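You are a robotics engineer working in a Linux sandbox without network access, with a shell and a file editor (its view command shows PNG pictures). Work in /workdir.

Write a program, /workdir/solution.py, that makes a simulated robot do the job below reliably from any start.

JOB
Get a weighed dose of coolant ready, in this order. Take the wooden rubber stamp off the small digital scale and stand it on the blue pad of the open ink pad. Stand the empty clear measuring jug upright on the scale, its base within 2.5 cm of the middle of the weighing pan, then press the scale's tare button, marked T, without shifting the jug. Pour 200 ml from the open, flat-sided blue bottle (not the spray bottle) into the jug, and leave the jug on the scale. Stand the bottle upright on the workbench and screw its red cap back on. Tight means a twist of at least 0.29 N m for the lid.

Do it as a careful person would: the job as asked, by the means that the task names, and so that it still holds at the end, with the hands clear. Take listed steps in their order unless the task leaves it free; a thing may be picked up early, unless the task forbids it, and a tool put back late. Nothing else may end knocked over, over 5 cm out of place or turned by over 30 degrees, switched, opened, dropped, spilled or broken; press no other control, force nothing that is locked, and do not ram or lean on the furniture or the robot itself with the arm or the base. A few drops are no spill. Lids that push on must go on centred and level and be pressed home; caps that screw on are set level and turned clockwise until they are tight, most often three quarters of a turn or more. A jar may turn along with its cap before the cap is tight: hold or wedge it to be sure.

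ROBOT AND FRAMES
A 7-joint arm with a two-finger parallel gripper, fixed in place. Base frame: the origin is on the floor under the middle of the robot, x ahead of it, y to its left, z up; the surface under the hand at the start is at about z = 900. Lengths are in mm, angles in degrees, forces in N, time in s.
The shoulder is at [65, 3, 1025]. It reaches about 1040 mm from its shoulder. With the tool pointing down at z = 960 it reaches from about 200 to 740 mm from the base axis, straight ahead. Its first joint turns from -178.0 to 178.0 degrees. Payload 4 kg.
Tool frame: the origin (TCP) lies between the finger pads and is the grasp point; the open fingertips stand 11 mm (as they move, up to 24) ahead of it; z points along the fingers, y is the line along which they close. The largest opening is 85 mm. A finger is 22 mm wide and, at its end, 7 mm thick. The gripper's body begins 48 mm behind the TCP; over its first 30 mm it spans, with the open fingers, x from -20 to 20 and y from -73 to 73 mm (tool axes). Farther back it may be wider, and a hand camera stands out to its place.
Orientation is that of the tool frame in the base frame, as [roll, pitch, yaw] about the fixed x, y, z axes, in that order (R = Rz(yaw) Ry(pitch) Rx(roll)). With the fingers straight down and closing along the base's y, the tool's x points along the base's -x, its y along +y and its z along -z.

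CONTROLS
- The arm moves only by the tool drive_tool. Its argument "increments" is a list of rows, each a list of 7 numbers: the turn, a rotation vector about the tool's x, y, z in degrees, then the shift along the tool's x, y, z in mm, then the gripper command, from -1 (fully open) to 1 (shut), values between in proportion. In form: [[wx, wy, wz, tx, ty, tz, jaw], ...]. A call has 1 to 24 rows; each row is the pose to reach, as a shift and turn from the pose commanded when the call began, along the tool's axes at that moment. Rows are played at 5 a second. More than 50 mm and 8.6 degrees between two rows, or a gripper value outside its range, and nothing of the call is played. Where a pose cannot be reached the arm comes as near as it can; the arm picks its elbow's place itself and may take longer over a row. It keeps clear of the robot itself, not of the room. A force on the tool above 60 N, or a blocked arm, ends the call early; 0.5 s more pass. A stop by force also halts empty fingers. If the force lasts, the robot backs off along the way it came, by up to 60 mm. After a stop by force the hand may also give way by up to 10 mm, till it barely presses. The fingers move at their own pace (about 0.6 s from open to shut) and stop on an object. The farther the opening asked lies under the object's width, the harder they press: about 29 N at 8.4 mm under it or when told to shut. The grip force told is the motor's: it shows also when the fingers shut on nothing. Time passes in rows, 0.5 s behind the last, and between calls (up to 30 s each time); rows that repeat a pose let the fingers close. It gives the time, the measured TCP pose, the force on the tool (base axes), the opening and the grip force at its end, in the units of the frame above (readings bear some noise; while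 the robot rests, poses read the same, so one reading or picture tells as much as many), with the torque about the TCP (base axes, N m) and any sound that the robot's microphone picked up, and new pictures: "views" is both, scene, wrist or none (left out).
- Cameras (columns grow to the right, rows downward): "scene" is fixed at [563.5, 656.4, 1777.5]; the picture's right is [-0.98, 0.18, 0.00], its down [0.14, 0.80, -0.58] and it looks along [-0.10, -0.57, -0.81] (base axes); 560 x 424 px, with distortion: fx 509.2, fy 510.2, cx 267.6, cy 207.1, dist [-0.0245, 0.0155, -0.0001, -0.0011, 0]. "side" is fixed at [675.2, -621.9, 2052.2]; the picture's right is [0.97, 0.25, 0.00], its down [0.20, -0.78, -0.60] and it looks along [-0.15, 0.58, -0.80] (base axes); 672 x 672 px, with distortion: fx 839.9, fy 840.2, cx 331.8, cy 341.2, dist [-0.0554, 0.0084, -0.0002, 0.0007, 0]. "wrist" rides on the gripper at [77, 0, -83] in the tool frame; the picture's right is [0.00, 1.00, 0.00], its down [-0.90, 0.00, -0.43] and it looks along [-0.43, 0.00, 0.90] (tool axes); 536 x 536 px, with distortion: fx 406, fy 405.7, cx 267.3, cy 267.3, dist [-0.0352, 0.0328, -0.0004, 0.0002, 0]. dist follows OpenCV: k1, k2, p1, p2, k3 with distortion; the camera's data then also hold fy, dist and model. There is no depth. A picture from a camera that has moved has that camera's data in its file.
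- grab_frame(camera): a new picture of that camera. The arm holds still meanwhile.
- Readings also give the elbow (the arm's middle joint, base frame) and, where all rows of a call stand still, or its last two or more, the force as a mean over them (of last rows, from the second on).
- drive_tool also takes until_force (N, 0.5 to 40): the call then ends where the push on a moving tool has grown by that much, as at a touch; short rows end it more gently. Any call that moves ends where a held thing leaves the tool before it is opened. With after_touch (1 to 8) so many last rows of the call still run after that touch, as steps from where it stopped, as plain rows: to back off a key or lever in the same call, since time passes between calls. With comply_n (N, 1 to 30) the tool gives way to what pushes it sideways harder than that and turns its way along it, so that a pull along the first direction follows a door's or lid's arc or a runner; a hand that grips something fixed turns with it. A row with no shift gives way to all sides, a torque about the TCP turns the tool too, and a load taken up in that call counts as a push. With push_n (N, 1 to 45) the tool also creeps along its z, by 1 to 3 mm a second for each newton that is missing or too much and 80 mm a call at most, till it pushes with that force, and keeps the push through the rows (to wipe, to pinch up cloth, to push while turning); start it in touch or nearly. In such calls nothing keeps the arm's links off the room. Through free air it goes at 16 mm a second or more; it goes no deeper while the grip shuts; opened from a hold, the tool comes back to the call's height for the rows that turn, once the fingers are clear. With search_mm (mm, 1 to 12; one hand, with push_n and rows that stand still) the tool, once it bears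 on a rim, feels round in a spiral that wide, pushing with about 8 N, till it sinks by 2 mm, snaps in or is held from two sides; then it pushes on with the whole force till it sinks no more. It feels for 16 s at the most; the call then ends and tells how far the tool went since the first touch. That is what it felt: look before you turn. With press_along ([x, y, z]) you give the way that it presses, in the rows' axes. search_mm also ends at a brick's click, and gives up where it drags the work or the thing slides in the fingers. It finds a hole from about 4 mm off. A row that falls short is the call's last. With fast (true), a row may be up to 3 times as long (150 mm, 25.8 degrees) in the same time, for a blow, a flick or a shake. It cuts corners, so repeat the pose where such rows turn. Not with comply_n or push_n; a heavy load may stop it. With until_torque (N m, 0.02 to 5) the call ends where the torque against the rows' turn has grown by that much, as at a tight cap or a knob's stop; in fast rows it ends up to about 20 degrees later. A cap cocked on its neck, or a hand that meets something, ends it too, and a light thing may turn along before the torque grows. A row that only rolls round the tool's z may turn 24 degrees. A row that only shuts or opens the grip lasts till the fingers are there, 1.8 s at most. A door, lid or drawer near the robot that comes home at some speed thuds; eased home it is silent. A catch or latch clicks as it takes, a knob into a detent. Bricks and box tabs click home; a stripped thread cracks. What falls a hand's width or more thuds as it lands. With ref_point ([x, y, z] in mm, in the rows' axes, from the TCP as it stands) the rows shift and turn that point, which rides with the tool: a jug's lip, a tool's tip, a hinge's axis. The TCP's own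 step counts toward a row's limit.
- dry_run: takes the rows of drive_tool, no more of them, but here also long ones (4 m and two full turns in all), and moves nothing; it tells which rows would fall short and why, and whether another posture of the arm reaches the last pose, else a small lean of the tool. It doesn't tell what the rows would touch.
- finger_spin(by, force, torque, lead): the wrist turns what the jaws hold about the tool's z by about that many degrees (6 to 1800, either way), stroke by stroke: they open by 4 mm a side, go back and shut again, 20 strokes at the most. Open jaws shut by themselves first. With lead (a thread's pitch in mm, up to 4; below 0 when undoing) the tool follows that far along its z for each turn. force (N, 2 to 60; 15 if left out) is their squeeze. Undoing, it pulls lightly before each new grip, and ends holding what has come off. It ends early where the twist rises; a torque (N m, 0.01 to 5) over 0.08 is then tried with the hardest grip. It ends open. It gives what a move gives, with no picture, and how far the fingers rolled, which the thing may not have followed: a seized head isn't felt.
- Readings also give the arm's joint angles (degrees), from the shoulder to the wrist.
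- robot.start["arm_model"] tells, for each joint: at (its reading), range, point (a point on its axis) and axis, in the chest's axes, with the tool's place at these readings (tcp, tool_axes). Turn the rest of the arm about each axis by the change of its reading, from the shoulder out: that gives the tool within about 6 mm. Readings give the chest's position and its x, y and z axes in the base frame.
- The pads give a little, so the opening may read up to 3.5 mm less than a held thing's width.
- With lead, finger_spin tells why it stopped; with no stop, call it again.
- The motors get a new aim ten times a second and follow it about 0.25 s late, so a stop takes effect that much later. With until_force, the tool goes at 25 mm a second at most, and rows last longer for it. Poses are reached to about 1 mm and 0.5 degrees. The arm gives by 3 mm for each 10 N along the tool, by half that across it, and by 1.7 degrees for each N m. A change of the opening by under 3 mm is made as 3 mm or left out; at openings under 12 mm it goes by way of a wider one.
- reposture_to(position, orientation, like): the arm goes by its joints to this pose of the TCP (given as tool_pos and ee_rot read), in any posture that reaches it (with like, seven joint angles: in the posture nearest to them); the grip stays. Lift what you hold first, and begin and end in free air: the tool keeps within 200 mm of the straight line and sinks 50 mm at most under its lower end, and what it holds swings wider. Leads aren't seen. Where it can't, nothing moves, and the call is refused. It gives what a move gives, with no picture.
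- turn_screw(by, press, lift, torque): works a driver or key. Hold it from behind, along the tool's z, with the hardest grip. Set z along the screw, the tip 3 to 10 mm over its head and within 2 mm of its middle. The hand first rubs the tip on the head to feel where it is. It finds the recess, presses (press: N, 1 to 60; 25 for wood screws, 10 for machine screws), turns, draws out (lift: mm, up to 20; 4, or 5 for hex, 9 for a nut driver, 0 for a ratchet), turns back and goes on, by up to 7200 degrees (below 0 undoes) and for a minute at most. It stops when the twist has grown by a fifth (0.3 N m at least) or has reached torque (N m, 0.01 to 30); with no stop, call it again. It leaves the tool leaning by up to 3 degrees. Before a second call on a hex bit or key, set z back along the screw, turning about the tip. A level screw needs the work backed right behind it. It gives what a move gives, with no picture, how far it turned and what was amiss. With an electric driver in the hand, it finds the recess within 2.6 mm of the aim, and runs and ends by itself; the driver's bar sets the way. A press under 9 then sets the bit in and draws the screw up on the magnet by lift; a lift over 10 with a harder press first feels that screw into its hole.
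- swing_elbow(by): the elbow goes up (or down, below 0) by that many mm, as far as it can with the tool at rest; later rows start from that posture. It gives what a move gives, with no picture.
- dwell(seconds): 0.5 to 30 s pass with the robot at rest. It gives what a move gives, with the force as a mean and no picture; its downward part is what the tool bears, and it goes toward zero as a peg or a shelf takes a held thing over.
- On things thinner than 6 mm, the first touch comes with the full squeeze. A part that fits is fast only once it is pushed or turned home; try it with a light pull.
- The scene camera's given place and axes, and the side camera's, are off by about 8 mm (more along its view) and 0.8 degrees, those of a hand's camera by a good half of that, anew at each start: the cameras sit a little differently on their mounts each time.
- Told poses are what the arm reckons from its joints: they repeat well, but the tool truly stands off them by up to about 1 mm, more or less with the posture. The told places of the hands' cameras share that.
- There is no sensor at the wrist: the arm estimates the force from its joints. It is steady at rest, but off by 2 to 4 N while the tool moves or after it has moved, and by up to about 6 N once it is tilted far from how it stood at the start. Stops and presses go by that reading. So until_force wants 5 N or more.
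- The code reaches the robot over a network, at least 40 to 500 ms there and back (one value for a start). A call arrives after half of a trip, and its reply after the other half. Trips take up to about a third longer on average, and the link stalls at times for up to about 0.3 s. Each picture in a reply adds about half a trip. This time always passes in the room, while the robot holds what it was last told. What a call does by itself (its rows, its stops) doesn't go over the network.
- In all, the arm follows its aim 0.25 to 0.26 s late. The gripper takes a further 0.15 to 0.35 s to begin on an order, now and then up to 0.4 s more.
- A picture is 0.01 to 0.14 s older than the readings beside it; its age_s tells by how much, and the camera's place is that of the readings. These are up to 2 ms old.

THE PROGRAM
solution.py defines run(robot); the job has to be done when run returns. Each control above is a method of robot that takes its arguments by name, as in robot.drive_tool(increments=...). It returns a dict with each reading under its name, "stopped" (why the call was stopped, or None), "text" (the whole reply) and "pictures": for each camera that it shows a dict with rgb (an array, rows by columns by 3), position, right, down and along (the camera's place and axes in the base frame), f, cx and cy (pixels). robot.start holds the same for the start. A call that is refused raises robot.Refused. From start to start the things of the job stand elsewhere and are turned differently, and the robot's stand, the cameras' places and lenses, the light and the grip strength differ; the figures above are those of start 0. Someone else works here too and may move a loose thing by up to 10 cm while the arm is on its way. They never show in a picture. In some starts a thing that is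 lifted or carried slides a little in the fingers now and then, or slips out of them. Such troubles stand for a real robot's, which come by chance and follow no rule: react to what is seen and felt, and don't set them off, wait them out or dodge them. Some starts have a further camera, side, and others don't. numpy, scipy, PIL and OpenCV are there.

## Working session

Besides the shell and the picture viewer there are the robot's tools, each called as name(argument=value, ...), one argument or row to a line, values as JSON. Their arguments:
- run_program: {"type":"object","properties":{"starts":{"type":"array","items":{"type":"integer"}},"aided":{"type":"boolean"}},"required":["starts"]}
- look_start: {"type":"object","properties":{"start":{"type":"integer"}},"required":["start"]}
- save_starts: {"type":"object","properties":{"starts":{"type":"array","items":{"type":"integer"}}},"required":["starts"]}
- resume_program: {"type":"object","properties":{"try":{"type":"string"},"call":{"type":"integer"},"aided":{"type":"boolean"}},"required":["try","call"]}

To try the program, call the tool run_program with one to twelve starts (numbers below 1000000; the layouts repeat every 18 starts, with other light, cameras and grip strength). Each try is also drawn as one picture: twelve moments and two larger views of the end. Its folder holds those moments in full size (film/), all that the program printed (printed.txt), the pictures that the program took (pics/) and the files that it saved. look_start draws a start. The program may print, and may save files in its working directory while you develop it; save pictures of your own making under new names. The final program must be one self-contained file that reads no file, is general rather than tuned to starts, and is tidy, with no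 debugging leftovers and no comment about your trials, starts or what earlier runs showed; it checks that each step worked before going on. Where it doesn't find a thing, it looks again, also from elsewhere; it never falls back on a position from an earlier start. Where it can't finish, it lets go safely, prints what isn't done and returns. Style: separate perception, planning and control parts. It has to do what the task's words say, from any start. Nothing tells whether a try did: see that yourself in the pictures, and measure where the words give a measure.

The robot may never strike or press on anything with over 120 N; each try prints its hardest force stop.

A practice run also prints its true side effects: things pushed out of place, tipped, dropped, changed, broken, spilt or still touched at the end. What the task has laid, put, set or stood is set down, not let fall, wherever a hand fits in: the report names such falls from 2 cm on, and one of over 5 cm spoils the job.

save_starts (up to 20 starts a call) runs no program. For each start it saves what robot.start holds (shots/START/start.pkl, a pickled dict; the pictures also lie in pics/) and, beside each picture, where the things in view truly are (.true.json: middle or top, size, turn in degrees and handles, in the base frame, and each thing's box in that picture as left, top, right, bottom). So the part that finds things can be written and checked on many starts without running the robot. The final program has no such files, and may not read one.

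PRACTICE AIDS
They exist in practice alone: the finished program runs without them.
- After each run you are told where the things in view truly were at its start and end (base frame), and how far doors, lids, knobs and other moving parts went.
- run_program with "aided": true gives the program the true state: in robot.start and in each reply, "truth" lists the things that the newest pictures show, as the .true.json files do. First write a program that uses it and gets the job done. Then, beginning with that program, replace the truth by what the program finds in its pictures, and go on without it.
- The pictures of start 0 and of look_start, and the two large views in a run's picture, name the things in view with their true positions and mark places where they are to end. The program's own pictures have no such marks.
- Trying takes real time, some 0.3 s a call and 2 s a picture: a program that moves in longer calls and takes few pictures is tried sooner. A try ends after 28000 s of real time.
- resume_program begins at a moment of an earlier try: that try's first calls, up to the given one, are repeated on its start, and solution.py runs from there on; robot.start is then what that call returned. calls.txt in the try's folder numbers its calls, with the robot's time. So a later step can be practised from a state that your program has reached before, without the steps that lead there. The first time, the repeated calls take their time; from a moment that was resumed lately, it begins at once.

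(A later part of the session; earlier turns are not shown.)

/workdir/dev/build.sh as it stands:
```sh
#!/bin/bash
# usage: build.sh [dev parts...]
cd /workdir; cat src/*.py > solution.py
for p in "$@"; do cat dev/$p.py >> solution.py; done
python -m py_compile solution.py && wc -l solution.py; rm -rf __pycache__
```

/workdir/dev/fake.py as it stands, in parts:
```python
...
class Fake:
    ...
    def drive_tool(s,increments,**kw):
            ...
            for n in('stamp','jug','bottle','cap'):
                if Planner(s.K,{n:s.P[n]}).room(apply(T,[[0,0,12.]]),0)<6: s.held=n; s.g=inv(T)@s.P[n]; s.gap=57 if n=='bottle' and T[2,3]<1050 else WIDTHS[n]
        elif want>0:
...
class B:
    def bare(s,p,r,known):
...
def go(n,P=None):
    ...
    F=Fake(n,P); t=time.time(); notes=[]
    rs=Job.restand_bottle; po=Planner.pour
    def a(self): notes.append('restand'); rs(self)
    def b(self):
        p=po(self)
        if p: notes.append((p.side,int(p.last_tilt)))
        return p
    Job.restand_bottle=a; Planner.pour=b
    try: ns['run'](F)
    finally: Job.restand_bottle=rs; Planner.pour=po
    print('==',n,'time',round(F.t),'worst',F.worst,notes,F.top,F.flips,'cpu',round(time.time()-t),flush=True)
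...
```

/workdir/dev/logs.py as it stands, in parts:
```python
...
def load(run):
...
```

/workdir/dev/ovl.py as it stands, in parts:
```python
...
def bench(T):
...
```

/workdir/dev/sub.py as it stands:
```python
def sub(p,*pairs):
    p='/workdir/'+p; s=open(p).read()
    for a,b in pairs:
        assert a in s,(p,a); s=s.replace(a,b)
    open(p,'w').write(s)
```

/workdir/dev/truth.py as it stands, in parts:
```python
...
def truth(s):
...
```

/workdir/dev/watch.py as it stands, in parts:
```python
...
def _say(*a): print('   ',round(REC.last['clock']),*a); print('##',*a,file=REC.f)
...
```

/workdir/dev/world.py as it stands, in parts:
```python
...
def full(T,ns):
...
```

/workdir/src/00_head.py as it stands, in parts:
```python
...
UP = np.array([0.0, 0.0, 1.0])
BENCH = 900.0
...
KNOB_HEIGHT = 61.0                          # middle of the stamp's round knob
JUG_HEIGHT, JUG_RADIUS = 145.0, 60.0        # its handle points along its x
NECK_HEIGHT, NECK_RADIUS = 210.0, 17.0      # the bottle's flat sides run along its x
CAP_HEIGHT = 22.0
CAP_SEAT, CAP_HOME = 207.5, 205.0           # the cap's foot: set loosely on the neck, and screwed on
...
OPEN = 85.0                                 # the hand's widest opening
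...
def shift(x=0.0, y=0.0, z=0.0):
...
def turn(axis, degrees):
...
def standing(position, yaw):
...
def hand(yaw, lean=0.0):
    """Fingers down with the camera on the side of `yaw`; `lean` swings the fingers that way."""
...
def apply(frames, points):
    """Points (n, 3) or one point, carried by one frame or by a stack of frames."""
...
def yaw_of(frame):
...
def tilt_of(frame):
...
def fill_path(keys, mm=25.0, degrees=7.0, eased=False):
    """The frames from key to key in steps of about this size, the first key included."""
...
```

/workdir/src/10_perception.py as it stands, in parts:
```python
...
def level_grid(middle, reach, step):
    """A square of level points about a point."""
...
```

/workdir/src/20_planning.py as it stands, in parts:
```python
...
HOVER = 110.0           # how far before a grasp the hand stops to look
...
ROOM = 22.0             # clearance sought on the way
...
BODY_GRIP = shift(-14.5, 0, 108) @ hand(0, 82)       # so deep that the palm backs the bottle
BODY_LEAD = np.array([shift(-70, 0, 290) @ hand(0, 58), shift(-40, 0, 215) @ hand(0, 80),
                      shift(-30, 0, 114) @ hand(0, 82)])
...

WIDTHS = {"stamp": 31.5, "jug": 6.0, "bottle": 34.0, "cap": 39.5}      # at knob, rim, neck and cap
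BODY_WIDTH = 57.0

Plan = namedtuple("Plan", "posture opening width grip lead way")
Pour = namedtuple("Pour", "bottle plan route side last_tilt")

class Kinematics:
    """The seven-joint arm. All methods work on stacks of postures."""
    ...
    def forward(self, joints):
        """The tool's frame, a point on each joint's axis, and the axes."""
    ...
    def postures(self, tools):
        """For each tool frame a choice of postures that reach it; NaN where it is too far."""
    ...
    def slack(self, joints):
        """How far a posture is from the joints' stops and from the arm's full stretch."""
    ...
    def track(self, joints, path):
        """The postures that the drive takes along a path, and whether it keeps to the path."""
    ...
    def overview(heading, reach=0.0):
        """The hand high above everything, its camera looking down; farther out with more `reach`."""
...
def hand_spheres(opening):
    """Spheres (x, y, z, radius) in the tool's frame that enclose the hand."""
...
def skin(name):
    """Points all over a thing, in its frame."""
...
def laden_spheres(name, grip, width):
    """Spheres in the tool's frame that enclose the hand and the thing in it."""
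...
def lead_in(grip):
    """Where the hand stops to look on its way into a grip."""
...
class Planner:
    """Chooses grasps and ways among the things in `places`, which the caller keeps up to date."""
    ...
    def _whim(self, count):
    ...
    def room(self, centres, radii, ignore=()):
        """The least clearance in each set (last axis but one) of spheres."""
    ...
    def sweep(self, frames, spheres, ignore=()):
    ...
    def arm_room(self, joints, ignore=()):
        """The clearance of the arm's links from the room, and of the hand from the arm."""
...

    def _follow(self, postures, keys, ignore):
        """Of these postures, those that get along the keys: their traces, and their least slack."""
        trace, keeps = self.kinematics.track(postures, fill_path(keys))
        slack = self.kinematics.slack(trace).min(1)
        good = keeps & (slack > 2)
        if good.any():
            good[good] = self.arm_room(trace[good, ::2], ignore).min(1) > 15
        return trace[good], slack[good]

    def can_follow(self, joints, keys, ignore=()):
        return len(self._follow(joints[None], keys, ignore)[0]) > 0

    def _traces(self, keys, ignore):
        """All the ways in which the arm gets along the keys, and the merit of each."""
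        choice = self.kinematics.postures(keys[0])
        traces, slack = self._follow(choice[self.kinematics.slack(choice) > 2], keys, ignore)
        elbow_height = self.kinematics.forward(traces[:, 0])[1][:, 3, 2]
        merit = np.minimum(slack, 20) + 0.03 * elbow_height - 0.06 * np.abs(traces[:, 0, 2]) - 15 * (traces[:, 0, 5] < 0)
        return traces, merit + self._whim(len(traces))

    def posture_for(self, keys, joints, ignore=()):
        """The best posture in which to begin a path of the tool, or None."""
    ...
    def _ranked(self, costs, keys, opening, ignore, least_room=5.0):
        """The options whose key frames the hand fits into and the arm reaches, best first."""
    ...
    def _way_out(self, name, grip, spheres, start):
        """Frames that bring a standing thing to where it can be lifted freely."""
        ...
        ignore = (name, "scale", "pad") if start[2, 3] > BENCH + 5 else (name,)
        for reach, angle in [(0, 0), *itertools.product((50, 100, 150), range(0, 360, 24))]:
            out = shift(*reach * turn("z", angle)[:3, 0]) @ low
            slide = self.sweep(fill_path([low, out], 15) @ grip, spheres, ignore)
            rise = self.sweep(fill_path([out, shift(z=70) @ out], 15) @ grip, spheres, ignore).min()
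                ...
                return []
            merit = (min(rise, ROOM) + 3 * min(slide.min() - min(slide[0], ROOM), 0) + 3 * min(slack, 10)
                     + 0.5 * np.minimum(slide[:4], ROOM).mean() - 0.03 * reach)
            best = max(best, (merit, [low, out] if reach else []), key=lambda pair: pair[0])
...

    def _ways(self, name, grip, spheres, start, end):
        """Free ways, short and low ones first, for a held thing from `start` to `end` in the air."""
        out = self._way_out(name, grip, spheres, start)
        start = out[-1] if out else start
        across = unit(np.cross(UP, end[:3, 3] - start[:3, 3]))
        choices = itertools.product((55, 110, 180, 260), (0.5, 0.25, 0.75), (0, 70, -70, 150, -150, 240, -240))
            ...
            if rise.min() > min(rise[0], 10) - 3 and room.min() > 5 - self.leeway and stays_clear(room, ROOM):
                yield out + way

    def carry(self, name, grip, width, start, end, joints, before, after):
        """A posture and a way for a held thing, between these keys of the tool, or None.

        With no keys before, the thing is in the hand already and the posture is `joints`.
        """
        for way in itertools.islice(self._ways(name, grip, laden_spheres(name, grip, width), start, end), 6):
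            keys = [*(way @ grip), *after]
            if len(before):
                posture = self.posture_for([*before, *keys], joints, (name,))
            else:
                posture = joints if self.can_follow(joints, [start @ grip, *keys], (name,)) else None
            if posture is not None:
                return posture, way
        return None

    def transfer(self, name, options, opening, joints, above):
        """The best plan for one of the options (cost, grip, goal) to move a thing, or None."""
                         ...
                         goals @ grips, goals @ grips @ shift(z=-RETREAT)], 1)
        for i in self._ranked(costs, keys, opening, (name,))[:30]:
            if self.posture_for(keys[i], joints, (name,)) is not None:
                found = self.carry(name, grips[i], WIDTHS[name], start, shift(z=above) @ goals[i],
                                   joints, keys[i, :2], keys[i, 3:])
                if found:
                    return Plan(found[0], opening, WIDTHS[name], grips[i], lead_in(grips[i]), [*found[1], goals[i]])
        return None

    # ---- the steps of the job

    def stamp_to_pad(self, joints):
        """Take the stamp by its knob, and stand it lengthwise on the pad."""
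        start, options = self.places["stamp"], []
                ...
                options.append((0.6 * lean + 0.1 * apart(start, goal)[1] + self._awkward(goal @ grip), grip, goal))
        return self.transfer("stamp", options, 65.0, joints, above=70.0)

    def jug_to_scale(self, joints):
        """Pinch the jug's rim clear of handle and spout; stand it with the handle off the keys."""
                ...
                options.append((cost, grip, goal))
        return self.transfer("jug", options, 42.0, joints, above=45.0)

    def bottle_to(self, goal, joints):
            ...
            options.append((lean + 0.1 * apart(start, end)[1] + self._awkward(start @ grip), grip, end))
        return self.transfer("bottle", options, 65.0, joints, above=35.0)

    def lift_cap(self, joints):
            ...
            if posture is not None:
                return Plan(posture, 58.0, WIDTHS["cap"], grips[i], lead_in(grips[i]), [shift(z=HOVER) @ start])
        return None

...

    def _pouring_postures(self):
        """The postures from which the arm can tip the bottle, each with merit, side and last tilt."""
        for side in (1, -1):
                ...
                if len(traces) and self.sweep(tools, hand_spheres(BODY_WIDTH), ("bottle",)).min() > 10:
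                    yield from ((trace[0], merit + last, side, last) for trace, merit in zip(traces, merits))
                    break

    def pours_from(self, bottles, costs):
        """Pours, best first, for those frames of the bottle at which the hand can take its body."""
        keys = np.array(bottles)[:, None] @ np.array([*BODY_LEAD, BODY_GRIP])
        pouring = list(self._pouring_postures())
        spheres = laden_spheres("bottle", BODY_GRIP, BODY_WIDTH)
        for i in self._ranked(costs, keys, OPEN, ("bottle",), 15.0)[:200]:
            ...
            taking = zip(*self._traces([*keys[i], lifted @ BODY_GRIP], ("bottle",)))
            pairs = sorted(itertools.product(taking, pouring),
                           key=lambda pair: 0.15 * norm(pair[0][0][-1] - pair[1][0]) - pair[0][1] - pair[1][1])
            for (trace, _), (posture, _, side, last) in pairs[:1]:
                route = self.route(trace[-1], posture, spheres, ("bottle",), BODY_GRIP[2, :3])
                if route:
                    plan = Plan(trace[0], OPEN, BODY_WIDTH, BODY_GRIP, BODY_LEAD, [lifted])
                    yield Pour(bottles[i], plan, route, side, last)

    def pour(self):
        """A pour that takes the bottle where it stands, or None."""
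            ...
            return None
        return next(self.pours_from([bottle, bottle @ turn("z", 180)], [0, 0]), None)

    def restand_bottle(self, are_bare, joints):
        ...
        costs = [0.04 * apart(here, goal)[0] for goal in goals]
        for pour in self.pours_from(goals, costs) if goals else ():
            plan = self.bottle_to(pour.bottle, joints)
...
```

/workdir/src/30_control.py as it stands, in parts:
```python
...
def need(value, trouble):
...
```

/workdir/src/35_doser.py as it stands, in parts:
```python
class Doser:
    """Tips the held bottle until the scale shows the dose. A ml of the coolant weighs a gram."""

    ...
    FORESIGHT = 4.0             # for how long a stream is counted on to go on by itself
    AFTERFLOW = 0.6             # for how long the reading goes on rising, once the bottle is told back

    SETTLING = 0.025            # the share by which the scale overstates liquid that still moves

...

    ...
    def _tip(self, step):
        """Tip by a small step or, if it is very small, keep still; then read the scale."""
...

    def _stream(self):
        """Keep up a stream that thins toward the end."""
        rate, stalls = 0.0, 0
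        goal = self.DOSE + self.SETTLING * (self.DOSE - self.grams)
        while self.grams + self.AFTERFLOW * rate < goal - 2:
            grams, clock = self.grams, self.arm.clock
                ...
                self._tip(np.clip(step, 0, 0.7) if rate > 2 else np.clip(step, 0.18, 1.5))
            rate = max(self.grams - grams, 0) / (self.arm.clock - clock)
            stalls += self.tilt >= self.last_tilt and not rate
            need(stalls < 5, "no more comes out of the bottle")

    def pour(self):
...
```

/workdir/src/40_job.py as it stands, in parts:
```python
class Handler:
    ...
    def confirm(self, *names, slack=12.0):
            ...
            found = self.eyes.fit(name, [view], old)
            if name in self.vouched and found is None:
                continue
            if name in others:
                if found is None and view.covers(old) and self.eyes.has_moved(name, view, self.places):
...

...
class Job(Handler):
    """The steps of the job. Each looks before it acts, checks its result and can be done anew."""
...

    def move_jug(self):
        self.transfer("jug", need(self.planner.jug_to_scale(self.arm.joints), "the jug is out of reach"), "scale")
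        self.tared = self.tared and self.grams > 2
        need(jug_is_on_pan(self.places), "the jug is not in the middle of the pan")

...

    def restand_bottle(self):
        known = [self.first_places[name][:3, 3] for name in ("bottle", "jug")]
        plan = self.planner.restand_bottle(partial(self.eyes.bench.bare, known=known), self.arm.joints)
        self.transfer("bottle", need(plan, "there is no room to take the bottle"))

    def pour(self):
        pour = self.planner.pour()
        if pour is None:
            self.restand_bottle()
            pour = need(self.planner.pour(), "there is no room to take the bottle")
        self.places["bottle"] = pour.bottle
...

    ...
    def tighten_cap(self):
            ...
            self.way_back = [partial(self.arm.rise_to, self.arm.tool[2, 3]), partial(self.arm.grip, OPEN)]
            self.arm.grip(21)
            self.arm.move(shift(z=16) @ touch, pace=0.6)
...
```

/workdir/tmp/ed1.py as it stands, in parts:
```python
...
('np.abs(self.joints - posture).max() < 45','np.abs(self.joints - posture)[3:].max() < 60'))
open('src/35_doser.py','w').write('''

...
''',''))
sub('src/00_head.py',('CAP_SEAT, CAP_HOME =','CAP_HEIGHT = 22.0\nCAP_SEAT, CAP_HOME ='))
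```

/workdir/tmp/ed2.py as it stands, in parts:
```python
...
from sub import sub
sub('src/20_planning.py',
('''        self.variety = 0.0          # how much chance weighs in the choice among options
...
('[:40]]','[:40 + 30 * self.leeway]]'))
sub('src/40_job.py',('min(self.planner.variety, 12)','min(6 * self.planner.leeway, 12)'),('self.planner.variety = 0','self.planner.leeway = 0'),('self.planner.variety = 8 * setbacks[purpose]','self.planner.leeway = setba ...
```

```bash
cd /workdir; python - <<'E'
import sys; sys.path.insert(0,'dev')
from sub import sub
sub('src/20_planning.py',
("""    def pours_from(self, bottles, costs):""","""    def pours_from(self, bottles, costs, joints):"""),
("""            pairs = sorted(itertools.product(taking, pouring),
                           key=lambda pair: 0.15 * norm(pair[0][0][-1] - pair[1][0]) - pair[0][1] - pair[1][1])
            for (trace, _), (posture, _, side, last) in pairs[:1]:
                route = self.route(trace[-1], posture, spheres, ("bottle",), BODY_GRIP[2, :3])
                if route:
                    plan = Plan(trace[0], OPEN, BODY_WIDTH, BODY_GRIP, BODY_LEAD, [lifted])
                    yield Pour(bottles[i], plan, route, side, last)

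    def pour(self):""","""            pairs = [(0.04 * norm(trace[0] - joints) + 0.15 * norm(trace[-1] - tip.posture) - merit - tip.merit, trace, tip)
                     for trace, merit in taking for tip in tips]
            for _, trace, tip in sorted(pairs, key=lambda pair: pair[0])[:1]:
                route = self.route(trace[-1], tip.posture, spheres, ("bottle",), BODY_GRIP[2, :3])
                if route and self.route(joints, trace[0], hand_spheres(OPEN), ("bottle",)):
                    plan = Plan(trace[0], OPEN, BODY_WIDTH, BODY_GRIP, BODY_LEAD, [lifted])
                    yield Pour(bottles[i], plan, route, tip.side, tip.last_tilt)

    def pour(self, joints):"""),
("        pouring = list(self._pouring_postures())\n","        tips = list(self._tips())\n"),
('''    def _pouring_postures(self):
        """The postures from which the arm can tip the bottle, each with merit, side and last tilt."""''',
'''    def _tips(self):
        """The ways in which the arm can tip the bottle over the jug."""'''),
("yield from ((trace[0], merit + last, side, last) for","yield from (Tip(trace[0], merit + last, side, last) for"),
("""[bottle, bottle @ turn("z", 180)], [0, 0]), None)""","""[bottle, bottle @ turn("z", 180)], [0, 0], joints), None)"""),
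("self.pours_from(goals, costs) if","self.pours_from(goals, costs, joints) if"),
('''Pour = namedtuple(''','''Tip = namedtuple("Tip", "posture merit side last_tilt")
Pour = namedtuple('''),
("""WIDTHS = {"stamp": 31.5, "jug": 6.0, "bottle": 34.0, "cap": 39.5}      # at knob, rim, neck and cap
BODY_WIDTH = 57.0
""","""KNOB_WIDTH, RIM_WIDTH, HANDLE_WIDTH, NECK_WIDTH, BODY_WIDTH, CAP_WIDTH = 31.5, 6.0, 9.0, 34.0, 57.0, 39.5
"""),
("def transfer(self, name, options, opening, joints, above):","def transfer(self, name, options, opening, width, joints, above):"),
("""                found = self.carry(name, grips[i], WIDTHS[name], start,""","""                found = self.carry(name, grips[i], width, start,"""),
("Plan(found[0], opening, WIDTHS[name], grips[i]","Plan(found[0], opening, width, grips[i]"),
('''options, 65.0, joints, above=70.0)''','''options, 65.0, KNOB_WIDTH, joints, above=70.0)'''),
('''options, 65.0, joints, above=35.0)''','''options, 65.0, NECK_WIDTH, joints, above=35.0)'''),
('''WIDTHS["cap"]''','''CAP_WIDTH'''),
('''        return self.transfer("jug", options, 42.0, joints, above=45.0)
''','''        return self.transfer("jug", options, 42.0, RIM_WIDTH, joints, above=45.0)

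    def restand_jug(self, are_bare, joints):
        """Take the jug from the side by its handle, and stand it where its rim is free."""
        start, options = self.places["jug"], []
        spots = level_grid((*start[:2, 3], BENCH), 280, 40).reshape(-1, 3)
        spots = spots[are_bare(spots, 55) & (self.room(spots[:, None] + np.outer([10, 90, 180], UP), 0.0, ("jug",)) > 100)]
        for spot in spots[np.argsort(norm(spots - start[:3, 3], axis=1))[:12]]:
            for side, skew, lean, swing in itertools.product((1, -1), (0, 5, 10, 14), (45, 60, 75), (0, 30, -30)):
                grip = shift(HANDLE_REACH + skew / 3, 0, 85) @ hand(side * (90 - skew), lean) @ shift(z=-11)
                cost = 0.1 * skew ** 2 + 0.1 * abs(swing) + 0.05 * norm(spot - self.kinematics.shoulder)
                options.append((cost, grip, standing(spot, yaw_of(start) + swing)))
        return self.transfer("jug", options, 30.0, HANDLE_WIDTH, joints, above=35.0) if options else None
'''))
sub('src/00_head.py',
("""JUG_HEIGHT, JUG_RADIUS = 145.0, 60.0        # its handle points along its x
""","""JUG_HEIGHT, JUG_RADIUS = 145.0, 60.0
HANDLE_REACH = 94.0                         # the upright bar of the jug's handle, along the jug's x
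"""))
sub('src/40_job.py',
('''    def move_jug(self):
        self.transfer("jug", need(self.planner.jug_to_scale(self.arm.joints), "the jug is out of reach"), "scale")
''','''    def restand(self, name, planning):
        """Move a thing to a bare spot of the bench where the hand gets at it better."""
        known = [self.first_places[other][:3, 3] for other in ("bottle", "jug")]
        plan = planning(partial(self.eyes.bench.bare, known=known), self.arm.joints)
        self.transfer(name, need(plan, f"there is no room to take the {name}"))

    def move_jug(self):
        plan = self.planner.jug_to_scale(self.arm.joints)
        if plan is None:
            self.restand("jug", self.planner.restand_jug)
            plan = need(self.planner.jug_to_scale(self.arm.joints), "the jug is out of reach")
        self.transfer("jug", plan, "scale")
'''),
('''    def restand_bottle(self):
        known = [self.first_places[name][:3, 3] for name in ("bottle", "jug")]
        plan = self.planner.restand_bottle(partial(self.eyes.bench.bare, known=known), self.arm.joints)
        self.transfer("bottle", need(plan, "there is no room to take the bottle"))

''',''),
('''        pour = self.planner.pour()
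        if pour is None:
            self.restand_bottle()
            pour = need(self.planner.pour(), ''','''        pour = self.planner.pour(self.arm.joints)
        if pour is None:
            self.restand("bottle", self.planner.restand_bottle)
            pour = need(self.planner.pour(self.arm.joints), '''),
('''is None:
            self.restand_bottle()
''','''is None:
            self.restand("bottle", self.planner.restand_bottle)
'''))
sub('src/35_doser.py',
("""            rate = max(self.grams - grams, 0) / (self.arm.clock - clock)
""","""            rate = max(self.grams - grams, 0) / (self.arm.clock - clock)
            if self.grams < grams - 1:
                goal = self._goal()
"""),
("""        rate, stalls = 0.0, 0
        goal = self.DOSE + self.SETTLING * (self.DOSE - self.grams)
""","""        rate, stalls, goal = 0.0, 0, self._goal()
"""),
('''    def _stream(self):''','''    def _goal(self):
        """The reading to aim at, if all that is in the jug now has settled."""
        return self.DOSE + self.SETTLING * (self.DOSE - self.grams)

    def _stream(self):'''),
("""told back

    SETTLING""","""told back
    SETTLING"""))
sub('dev/fake.py',
("else WIDTHS[n]","else dict(stamp=31.5,jug=7,bottle=34,cap=39.5)[n]"),
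("rs=Job.restand_bottle;","rs=Job.restand;"),
("def a(self): notes.append('restand'); rs(self)","def a(self,n,p): notes.append('restand '+n); rs(self,n,p)"),
("def b(self):\n        p=po(self)","def b(self,q):\n        p=po(self,q)"),
("Job.restand_bottle=a;","Job.restand=a;"),("Job.restand_bottle=rs;","Job.restand=rs;"))
E
cat > tmp/t48.py <<'E'
import sys; sys.path.insert(0,'/workdir/dev')
import fake; from fake import *
import pickle
K=Kinematics([0,0,1025]); q=K.overview(0)
class FF: pass
def test(P,tag):
    fake.F=FF(); fake.F.P=P; pl=Planner(K,P); t=time.time()
    if pl.jug_to_scale(q) is not None: return 0
    res=[]
    for lw in range(5):
        pl.leeway=lw
        if lw and pl.jug_to_scale(q) is not None: res=['rim',lw]; break
        p=pl.restand_jug(lambda s,r:B().bare(s,r,0),q)
        if p is not None:
            res=['handle',lw,'skew',round(90-abs(yaw_of(p.grip))),'lean',round(180-tilt_of(p.grip)),'then',Planner(K,{**P,'jug':p.way[-1]}).jug_to_scale(q) is not None]; break
    print(tag,apply(inv(P['folder']),P['jug'][:3,3])[:2].round(),round(norm(P['jug'][:2,3]-[60,0])),res or 'FAIL',round(time.time()-t),flush=True); return 1
if sys.argv[1]=='0': test(pickle.load(open('tmp/p20.pkl','rb'))[0],'s20')
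for n in range(int(sys.argv[1]),18,2):
    rng=np.random.default_rng(n); P0=full(truth(n),ns)
    for k in range(40):
        P=dict(P0)
        while True:
            f=shift(*rng.uniform(30,100)*turn('z',rng.uniform(0,360))[:3,0])@P['jug']
            if Planner(None,P).room(apply(f,skin('jug')),0.,('jug','stamp'))>4: break
        P['jug']=f; P['stamp']=P['pad']@shift(z=14); test(P,(n,k))
E
timeout 550 python tmp/t48.py 0 > tmp/a.txt 2>&1 & timeout 550 python tmp/t48.py 1 > tmp/b.txt 2>&1; wait; cat tmp/a.txt tmp/b.txt
```

```text
s20 [396. -12.] 706 ['handle', 0, 'skew', 10, 'lean', 75, 'then', True] 4
(0, 0) [403. -30.] 774 ['handle', 0, 'skew', 14, 'lean', 75, 'then', True] 0
(0, 14) [418. -19.] 793 ['handle', 0, 'skew', 14, 'lean', 75, 'then', True] 1
(2, 0) [406.   5.] 721 FAIL 18
(2, 10) [393. -43.] 688 ['handle', 0, 'skew', 10, 'lean', 75, 'then', True] 2
(2, 18) [393.  -9.] 704 ['handle', 0, 'skew', 14, 'lean', 60, 'then', True] 4
(2, 30) [425.  -4.] 734 ['rim', 2] 2
(2, 39) [406.  -4.] 717 FAIL 14
(10, 16) [411. -21.] 824 ['rim', 4] 1
(10, 22) [403. -16.] 819 FAIL 10
(10, 25) [408.   9.] 837 FAIL 1
(10, 29) [400. -22.] 813 FAIL 14
(12, 23) [392. -17.] 655 FAIL 56
(12, 39) [413. -32.] 670 ['handle', 0, 'skew', 14, 'lean', 75, 'then', True] 2
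(14, 32) [ 338. -218.] 542 ['handle', 0, 'skew', 5, 'lean', 45, 'then', True] 13
(16, 5) [391.  23.] 717 ['handle', 0, 'skew', 10, 'lean', 75, 'then', True] 4
(16, 16) [391. -16.] 698 ['handle', 1, 'skew', 14, 'lean', 75, 'then', True] 23
(16, 17) [402. -16.] 708 ['handle', 2, 'skew', 14, 'lean', 75, 'then', True] 32
(16, 20) [410.   9.] 727 ['handle', 0, 'skew', 14, 'lean', 75, 'then', True] 6
(16, 22) [428.  16.] 746 ['handle', 0, 'skew', 14, 'lean', 75, 'then', True] 3
(16, 39) [400.  26.] 725 ['handle', 3, 'skew', 14, 'lean', 75, 'then', True] 26
(7, 21) [397.   5.] 770 ['handle', 0, 'skew', 0, 'lean', 75, 'then', True] 1
(7, 30) [410.  -6.] 771 ['handle', 0, 'skew', 0, 'lean', 60, 'then', True] 0
(7, 38) [409.  21.] 790 ['handle', 0, 'skew', 0, 'lean', 75, 'then', True] 0
(9, 28) [427.   1.] 779 ['handle', 0, 'skew', 14, 'lean', 75, 'then', True] 2
(9, 29) [394. -16.] 743 ['handle', 0, 'skew', 14, 'lean', 75, 'then', True] 9
```

```bash
cd /workdir; cat > tmp/t49.py <<'E'
import sys; sys.path.insert(0,'/workdir/dev')
import fake; from fake import *
np.set_printoptions(precision=0,suppress=True,linewidth=200)
K=Kinematics([0,0,1025]); q=K.overview(0)
class FF: pass
for n,x,y in [(2,406,5),(2,406,-4),(12,392,-17),(10,403,-16),(16,391,-16)]:
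    P=full(truth(n),ns); P['jug']=P['folder']@shift(x,y); P['stamp']=P['pad']@shift(z=14)
    fake.F=FF(); fake.F.P=P; pl=Planner(K,P)
    print('==',n,x,y,'shoulder',apply(inv(P['folder']),K.shoulder),'pad',apply(inv(P['folder']),P['pad'][:3,3]),'bottle',apply(inv(P['folder']),P['bottle'][:3,3]))
    for skew,lean in itertools.product((0,5,10,14),(45,60,75,85)):
        grip = shift(HANDLE_REACH + skew / 3, 0, 85) @ hand(90 - skew, lean) @ shift(z=-11); T=P['jug']@grip
        keys=np.array([T@shift(z=-HOVER),T]); sl=K.slack(K.postures(keys)).max(-1); r=pl.sweep(keys,hand_spheres(30),('jug',))
        if sl.min()>2:
            sp=laden_spheres('jug',grip,9); out=pl._way_out('jug',grip,sp,P['jug'])
            print(skew,lean,'slack',sl,'room',r,'posture',pl.posture_for(keys,q,('jug',)) is not None,'out',[apply(inv(P['folder']),o[:3,3]) for o in out[1:]],pl.posture_for([*keys,*(out@grip)],q,('jug',)) is not None,pl.sweep(fill_path(out,15)@grip,sp,('jug',)).min().round())
E
python tmp/t49.py
```

```text
== 2 406 5 shoulder [-234. -327.  125.] pad [ 385. -356.    0.] bottle [  72. -312.    0.]
5 60 slack [3. 5.] room [74. 32.] posture False out [array([398., -44.,   9.])] False 10.0
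5 75 slack [12. 11.] room [68. 31.] posture False out [array([398., -44.,   9.])] False 10.0Traceback (most recent call last):
  File "/workdir/tmp/t49.py", line 15, in <module>
    print(skew,lean,'slack',sl,'room',r,'posture',pl.posture_for(keys,q,('jug',)) is not None,'out',[apply(inv(P['folder']),o[:3,3]) for o in out[1:]],pl.posture_for([*keys,*(out@grip)],q,('jug',)) is not None,pl.sweep(fill_path(out,15)@grip,sp,('jug',)).min().round())
                                                                                                                                                                               ~~~^~~~~
ValueError: matmul: Input operand 1 has a mismatch in its core dimension 0, with gufunc signature (n?,k),(k,m?)->(n?,m?) (size 4 is different from 0)
```

```bash
cd /workdir; sed -i "s/out=pl._way_out('jug',grip,sp,P\['jug'\])/out=pl._way_out('jug',grip,sp,P['jug']) or [P['jug']]/" tmp/t49.py; python tmp/t49.py
```

```text
== 2 406 5 shoulder [-234. -327.  125.] pad [ 385. -356.    0.] bottle [  72. -312.    0.]
5 60 slack [3. 5.] room [74. 32.] posture False out [array([398., -44.,   9.])] False 10.0
5 75 slack [12. 11.] room [68. 31.] posture False out [array([398., -44.,   9.])] False 10.0
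5 85 slack [14. 12.] room [30. 24.] posture False out [] False 19.0
10 60 slack [17. 15.] room [64. 30.] posture False out [array([398., -44.,   9.])] False 10.0
10 75 slack [24. 20.] room [53. 29.] posture False out [] False 19.0
10 85 slack [25. 21.] room [4. 4.] posture False out [] False 4.0
14 45 slack [8. 8.] room [47. 29.] posture True out [array([398., -44.,   9.])] False 10.0
14 60 slack [24. 20.] room [57. 28.] posture True out [] True 19.0
14 75 slack [31. 26.] room [47. 28.] posture True out [array([ 445., -140.,    9.])] False 10.0
14 85 slack [32. 27.] room [-13.  -7.] posture False out [array([456.,   2.,   9.])] False -3.0
== 2 406 -4 shoulder [-234. -327.  125.] pad [ 385. -356.    0.] bottle [  72. -312.    0.]
5 60 slack [3. 5.] room [80. 40.] posture False out [array([398., -53.,   9.])] False 10.0
5 75 slack [12. 11.] room [67. 40.] posture False out [array([398., -53.,   9.])] False 10.0
5 85 slack [13. 12.] room [29. 20.] posture False out [] False 19.0
10 60 slack [17. 15.] room [71. 39.] posture False out [] False 19.0
10 75 slack [23. 20.] room [52. 38.] posture False out [] False 19.0
10 85 slack [25. 21.] room [ 3. -1.] posture False out [array([ 432., -101.,    9.])] False 1.0
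14 45 slack [9. 9.] room [52. 38.] posture True out [array([398., -53.,   9.])] False 10.0
14 60 slack [24. 21.] room [63. 37.] posture True out [] True 19.0
14 75 slack [30. 26.] room [45. 31.] posture True out [array([ 445., -149.,    9.])] True 10.0
14 85 slack [32. 27.] room [-13. -13.] posture False out [array([ 445., -149.,    9.])] False -15.0
== 12 392 -17 shoulder [-233. -212.  125.] pad [ 450. -494.    0.] bottle [ 151. -256.    0.]
5 75 slack [ 5. 14.] room [54. 55.] posture False out [] False 6.0
5 85 slack [ 6. 14.] room [-16.  55.] posture False out [] False 6.0
10 60 slack [15. 19.] room [72. 43.] posture True out [] True 6.0
10 75 slack [19. 22.] room [59. 54.] posture True out [] True 6.0
10 85 slack [20. 22.] room [-4. 54.] posture False out [] False 6.0
14 45 slack [12. 17.] room [50. 30.] posture True out [] True 6.0
14 60 slack [22. 24.] room [64. 40.] posture True out [] True 6.0
14 75 slack [27. 27.] room [70. 53.] posture True out [array([ 428., -110.,    9.])] True 6.0
14 85 slack [28. 28.] room [16. 53.] posture True out [array([ 428., -110.,    9.])] True 3.0
== 10 403 -16 shoulder [-284. -462.  125.] pad [ 455. -334.    0.] bottle [ 149. -194.    0.]
14 75 slack [19.  2.] room [34. 18.] posture True out [array([ 398., -116.,    9.])] True 10.0
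14 85 slack [21.  6.] room [-18. -34.] posture False out [array([376.,  26.,   9.])] False -27.0
== 16 391 -16 shoulder [-234. -327.  125.] pad [ 453. -513.    0.] bottle [ 154. -298.    0.]
5 60 slack [10. 12.] room [78. 46.] posture True out [] True 5.0
5 75 slack [17. 17.] room [63. 54.] posture True out [] True 5.0
5 85 slack [18. 18.] room [ 0. 53.] posture False out [array([404., -64.,   9.])] False 5.0
10 45 slack [ 7. 10.] room [55. 32.] posture True out [] True 5.0
10 60 slack [21. 20.] room [70. 42.] posture True out [array([404., -64.,   9.])] True 5.0
10 75 slack [27. 25.] room [70. 54.] posture True out [array([ 417., -113.,    9.])] True 5.0
10 85 slack [28. 25.] room [13. 54.] posture True out [array([ 417., -113.,    9.])] True 5.0
14 45 slack [15. 15.] room [48. 29.] posture True out [] True 5.0
14 60 slack [27. 25.] room [63. 39.] posture True out [array([ 430., -161.,    9.])] True 5.0
14 75 slack [33. 30.] room [82. 52.] posture True out [array([ 430., -161.,    9.])] True 5.0
14 85 slack [34. 30.] room [33. 52.] posture True out [array([454., -94.,   9.])] True 5.0
```

```bash
cd /workdir; python - <<'E'
import sys; sys.path.insert(0,'dev')
from sub import sub
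sub('src/20_planning.py',
("""        for reach, angle in [(0, 0), *itertools.product((50, 100, 150), range(0, 360, 24))]:
            out = shift(*reach * turn("z", angle)[:3, 0]) @ low
""","""        for reach, angle, swing in [(0, 0, 0), *itertools.product((50, 100, 150), range(0, 360, 24), (0, 25, -25))]:
            out = shift(*reach * turn("z", angle)[:3, 0]) @ low @ turn("z", swing)
"""),
("""            merit = (min(rise, ROOM) + 3 * min(slide.min() - min(slide[0], ROOM), 0) + 3 * min(slack, 10)
                     + 0.5 * np.minimum(slide[:4], ROOM).mean() - 0.03 * reach)""",
"""            squeeze = min(slide.min() - min(slide[0], ROOM), 0) + min(rise - 7, 0)
            merit = (min(rise, ROOM) + 3 * squeeze + 3 * min(slack, 10) + 0.5 * np.minimum(slide[:4], ROOM).mean()
                     - 0.03 * reach - 0.15 * abs(swing))"""),
('''    def _ways(self, name, grip, spheres, start, end):
        """Free ways, short and low ones first, for a held thing from `start` to `end` in the air."""
        out = self._way_out(name, grip, spheres, start)
        start = out[-1] if out else start
''','''    def _ways(self, name, grip, spheres, start, end):
        """Free ways, short and low ones first, for a held thing from `start` to `end` in the air."""
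'''),
("yield out + way","yield way"),
('''    def carry(self, name, grip, width, start, end, joints, before, after):
        """A posture and a way for a held thing, between these keys of the tool, or None.

        With no keys before, the thing is in the hand already and the posture is `joints`.
        """
        for way in itertools.islice(self._ways(name, grip, laden_spheres(name, grip, width), start, end), 6):
            keys = [*(way @ grip), *after]
            if len(before):
                posture = self.posture_for([*before, *keys], joints, (name,))
            else:
                posture = joints if self.can_follow(joints, [start @ grip, *keys], (name,)) else None
            if posture is not None:
                return posture, way
        return None

''',''),
('''        for i in self._ranked(costs, keys, opening, (name,))[:30]:
            if self.posture_for(keys[i], joints, (name,)) is not None:
                found = self.carry(name, grips[i], width, start, shift(z=above) @ goals[i],
                                   joints, keys[i, :2], keys[i, 3:])
                if found:
                    return Plan(found[0], opening, width, grips[i], lead_in(grips[i]), [*found[1], goals[i]])
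        return None
''','''        for i in self._ranked(costs, keys, opening, (name,))[:30]:
            if self.posture_for(keys[i], joints, (name,)) is None:
                continue
            grip, spheres = grips[i], laden_spheres(name, grips[i], width)
            out = self._way_out(name, grip, spheres, start)
            ways = self._ways(name, grip, spheres, [start, *out][-1], shift(z=above) @ goals[i])
            for way in itertools.islice(ways, 6):
                posture = self.posture_for([*keys[i, :2], *((out + way) @ grip), *keys[i, 3:]], joints, (name,))
                if posture is not None:
                    return Plan(posture, opening, width, grip, lead_in(grip), [*out, *way, goals[i]])
        return None
'''),
('''    def can_follow(self, joints, keys, ignore=()):
        return len(self._follow(joints[None], keys, ignore)[0]) > 0

''',''),
('''    def _follow(self, postures, keys, ignore):
        """Of these postures, those that get along the keys: their traces, and their least slack."""
        trace, keeps = self.kinematics.track(postures, fill_path(keys))
        slack = self.kinematics.slack(trace).min(1)
        good = keeps & (slack > 2)
        if good.any():
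            good[good] = self.arm_room(trace[good, ::2], ignore).min(1) > 15
        return trace[good], slack[good]

''',''),
('''        traces, slack = self._follow(choice[self.kinematics.slack(choice) > 2], keys, ignore)
        elbow_height = self.kinematics.forward(traces[:, 0])[1][:, 3, 2]
        merit = np.minimum(slack, 20) + 0.03 * elbow_height - 0.06 * np.abs(traces[:, 0, 2]) - 15 * (traces[:, 0, 5] < 0)
        return traces, merit + self._whim(len(traces))
''','''        traces, keeps = self.kinematics.track(choice[self.kinematics.slack(choice) > 2], fill_path(keys))
        slack = self.kinematics.slack(traces).min(1)
        good = keeps & (slack > 2)
        if good.any():
            good[good] = self.arm_room(traces[good, ::2], ignore).min(1) > 15
        first = traces[good, 0]
        elbow_height = self.kinematics.forward(first)[1][:, 3, 2]
        merit = np.minimum(slack[good], 20) + 0.03 * elbow_height - 0.06 * np.abs(first[:, 2]) - 15 * (first[:, 5] < 0)
        return traces[good], merit + self._whim(len(first))
'''),
("(0, 5, 10, 14), (45, 60, 75), (0, 30, -30)):","(0, 5, 10, 14), (45, 60, 75), (0, 30)):"),
("""                cost = 0.1 * skew ** 2 + 0.1 * abs(swing) + 0.05 * norm(spot - self.kinematics.shoulder)
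                options.append((cost, grip, standing(spot, yaw_of(start) + swing)))""",
"""                cost = 0.1 * skew ** 2 + 0.1 * norm(spot - self.kinematics.shoulder)
                options.append((cost, grip, standing(spot, yaw_of(start) - side * swing)))"""))
E
timeout 550 python tmp/t48.py 0 > tmp/a.txt 2>&1 & timeout 550 python tmp/t48.py 1 > tmp/b.txt 2>&1; wait; cat tmp/a.txt tmp/b.txt | tr -d "',"
```

```text
s20 [396. -12.] 706 [handle 0 skew 10 lean 60 then True] 3
(0 0) [403. -30.] 774 [handle 0 skew 14 lean 75 then True] 1
(0 14) [418. -19.] 793 [handle 0 skew 14 lean 75 then True] 1
(2 0) [406.   5.] 721 [handle 0 skew 14 lean 60 then True] 1
(2 10) [393. -43.] 688 [handle 0 skew 10 lean 60 then True] 2
(2 18) [393.  -9.] 704 [handle 0 skew 14 lean 60 then True] 7
(2 30) [425.  -4.] 734 [rim 2] 2
(2 39) [406.  -4.] 717 [handle 0 skew 14 lean 60 then True] 1
(10 16) [411. -21.] 824 [rim 4] 1
(10 22) [403. -16.] 819 [handle 0 skew 14 lean 75 then True] 1
(10 25) [408.   9.] 837 FAIL 1
(10 29) [400. -22.] 813 [handle 0 skew 14 lean 75 then True] 1
(12 23) [392. -17.] 655 [handle 0 skew 10 lean 75 then True] 1
(12 39) [413. -32.] 670 [handle 0 skew 10 lean 75 then True] 1
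(14 32) [ 338. -218.] 542 [handle 0 skew 5 lean 45 then True] 14
(16 5) [391.  23.] 717 [handle 0 skew 10 lean 60 then True] 3
(16 16) [391. -16.] 698 [handle 0 skew 5 lean 75 then True] 1
(16 17) [402. -16.] 708 [handle 0 skew 5 lean 75 then True] 1
(16 20) [410.   9.] 727 [handle 0 skew 10 lean 75 then True] 1
(16 22) [428.  16.] 746 [handle 0 skew 14 lean 75 then True] 3
(16 39) [400.  26.] 725 [handle 0 skew 10 lean 60 then True] 1
(7 21) [397.   5.] 770 [handle 0 skew 0 lean 60 then True] 1
(7 30) [410.  -6.] 771 [handle 0 skew 0 lean 60 then True] 1
(7 38) [409.  21.] 790 [handle 0 skew 0 lean 75 then True] 1
(9 28) [427.   1.] 779 [handle 0 skew 14 lean 75 then True] 3
(9 29) [394. -16.] 743 [handle 0 skew 5 lean 75 then True] 3
```

```bash
cd /workdir; sed -i 's/self.arm.grip(21)/self.arm.grip(14)/' src/40_job.py; cat > dev/quick.py <<'E'


# ---------------------------------------------------------------- dev: no liquid
def _dry(self):
    for _ in range(3): self._tip(3)
    return -1
Doser.pour=_dry
E
cat > dev/x2.py <<'E'


# ---------------------------------------------------------------- dev: force the handle grasp once
_js=Planner.jug_to_scale; _tr=Planner.transfer; _S={}
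def _jug(self,q): return _js(self,q) if _S.get('done') else None
def _transfer(self,name,options,opening,width,*a,**k):
    if width==HANDLE_WIDTH:
        want=[0,5,10,14,14,14][int(REC.start['tool_pos'][0]*10)%6]
        options=[(c+10*abs(90-abs(yaw_of(g))-want),g,e) for c,g,e in options]
    p=_tr(self,name,options,opening,width,*a,**k)
    if width==HANDLE_WIDTH:
        _S['done']=1
        if p: _say('handle skew',round(90-abs(yaw_of(p.grip))),'lean',round(180-tilt_of(p.grip)),'goal',p.way[-1][:2,3],round(yaw_of(p.way[-1])))
    return p
Planner.jug_to_scale=_jug; Planner.transfer=_transfer
E
timeout 280 python dev/fake.py 0 1 2 3 4 5 6 7 8 2>&1 | grep -v "^The scale" > tmp/a.txt & timeout 280 python dev/fake.py 9 10 11 12 13 14 15 16 17 2>&1 | grep -v "^The scale" > tmp/b.txt; wait; cat tmp/a.txt tmp/b.txt | tr -d "',"; dev/build.sh rec watch quick x2
```

```text
== 0 time 331 worst (23 hand 0 210) [restand bottle (1 95)] {bottle: 110 cap: 296} 0 cpu 2
== 1 time 338 worst (23 hand 0 216) [restand bottle (1 95)] {bottle: 110 cap: 301} 0 cpu 1
== 2 time 307 worst (23 hand 0 185) [(1 95)] {bottle: 110 cap: 300} 0 cpu 2
== 3 time 348 worst (23 hand 29 164) [restand bottle (-1 95)] {bottle: 332 cap: 302} 0 cpu 3
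== 4 time 337 worst (23 hand 0 207) [restand bottle (1 89)] {bottle: 249 cap: 395} 0 cpu 1
== 5 time 345 worst (23 hand 0 218) [restand bottle (1 86)] {bottle: 229 cap: 300} 0 cpu 5
== 6 time 343 worst (23 hand 0 212) [restand bottle (1 89)] {bottle: 228 cap: 302} 0 cpu 1
== 7 time 341 worst (17 arm 27 32) [restand bottle (1 95)] {bottle: 116 cap: 299} 0 cpu 2
== 8 time 339 worst (23 hand 0 206) [restand bottle (1 89)] {bottle: 230 cap: 489} 0 cpu 3
== 9 time 322 worst (23 arm 0 0) [restand bottle (1 95)] {bottle: 110 cap: 297} 0 cpu 3
== 10 time 339 worst (19 arm 0 235) [restand bottle (1 95)] {bottle: 110 cap: 302} 0 cpu 7
== 11 time 340 worst (23 hand 0 210) [restand bottle (1 89)] {bottle: 212 cap: 301} 0 cpu 3
== 12 time 364 worst (21 arm 29 177) [restand bottle (1 95)] {bottle: 317 cap: 298} 0 cpu 3
== 13 time 340 worst (23 hand 0 218) [restand bottle (1 95)] {bottle: 136 cap: 299} 0 cpu 2
== 14 time 344 worst (23 hand 0 213) [restand bottle (1 89)] {bottle: 311 cap: 303} 0 cpu 3
== 15 time 334 worst (23 hand 0 208) [restand bottle (1 89)] {bottle: 266 cap: 366} 0 cpu 3
== 16 time 326 worst (23 hand 0 206) [restand bottle (1 95)] {bottle: 110 cap: 294} 0 cpu 2
== 17 time 350 worst (23 hand 0 217) [restand bottle (1 89)] {bottle: 269 cap: 298} 0 cpu 3
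1953 solution.py
```

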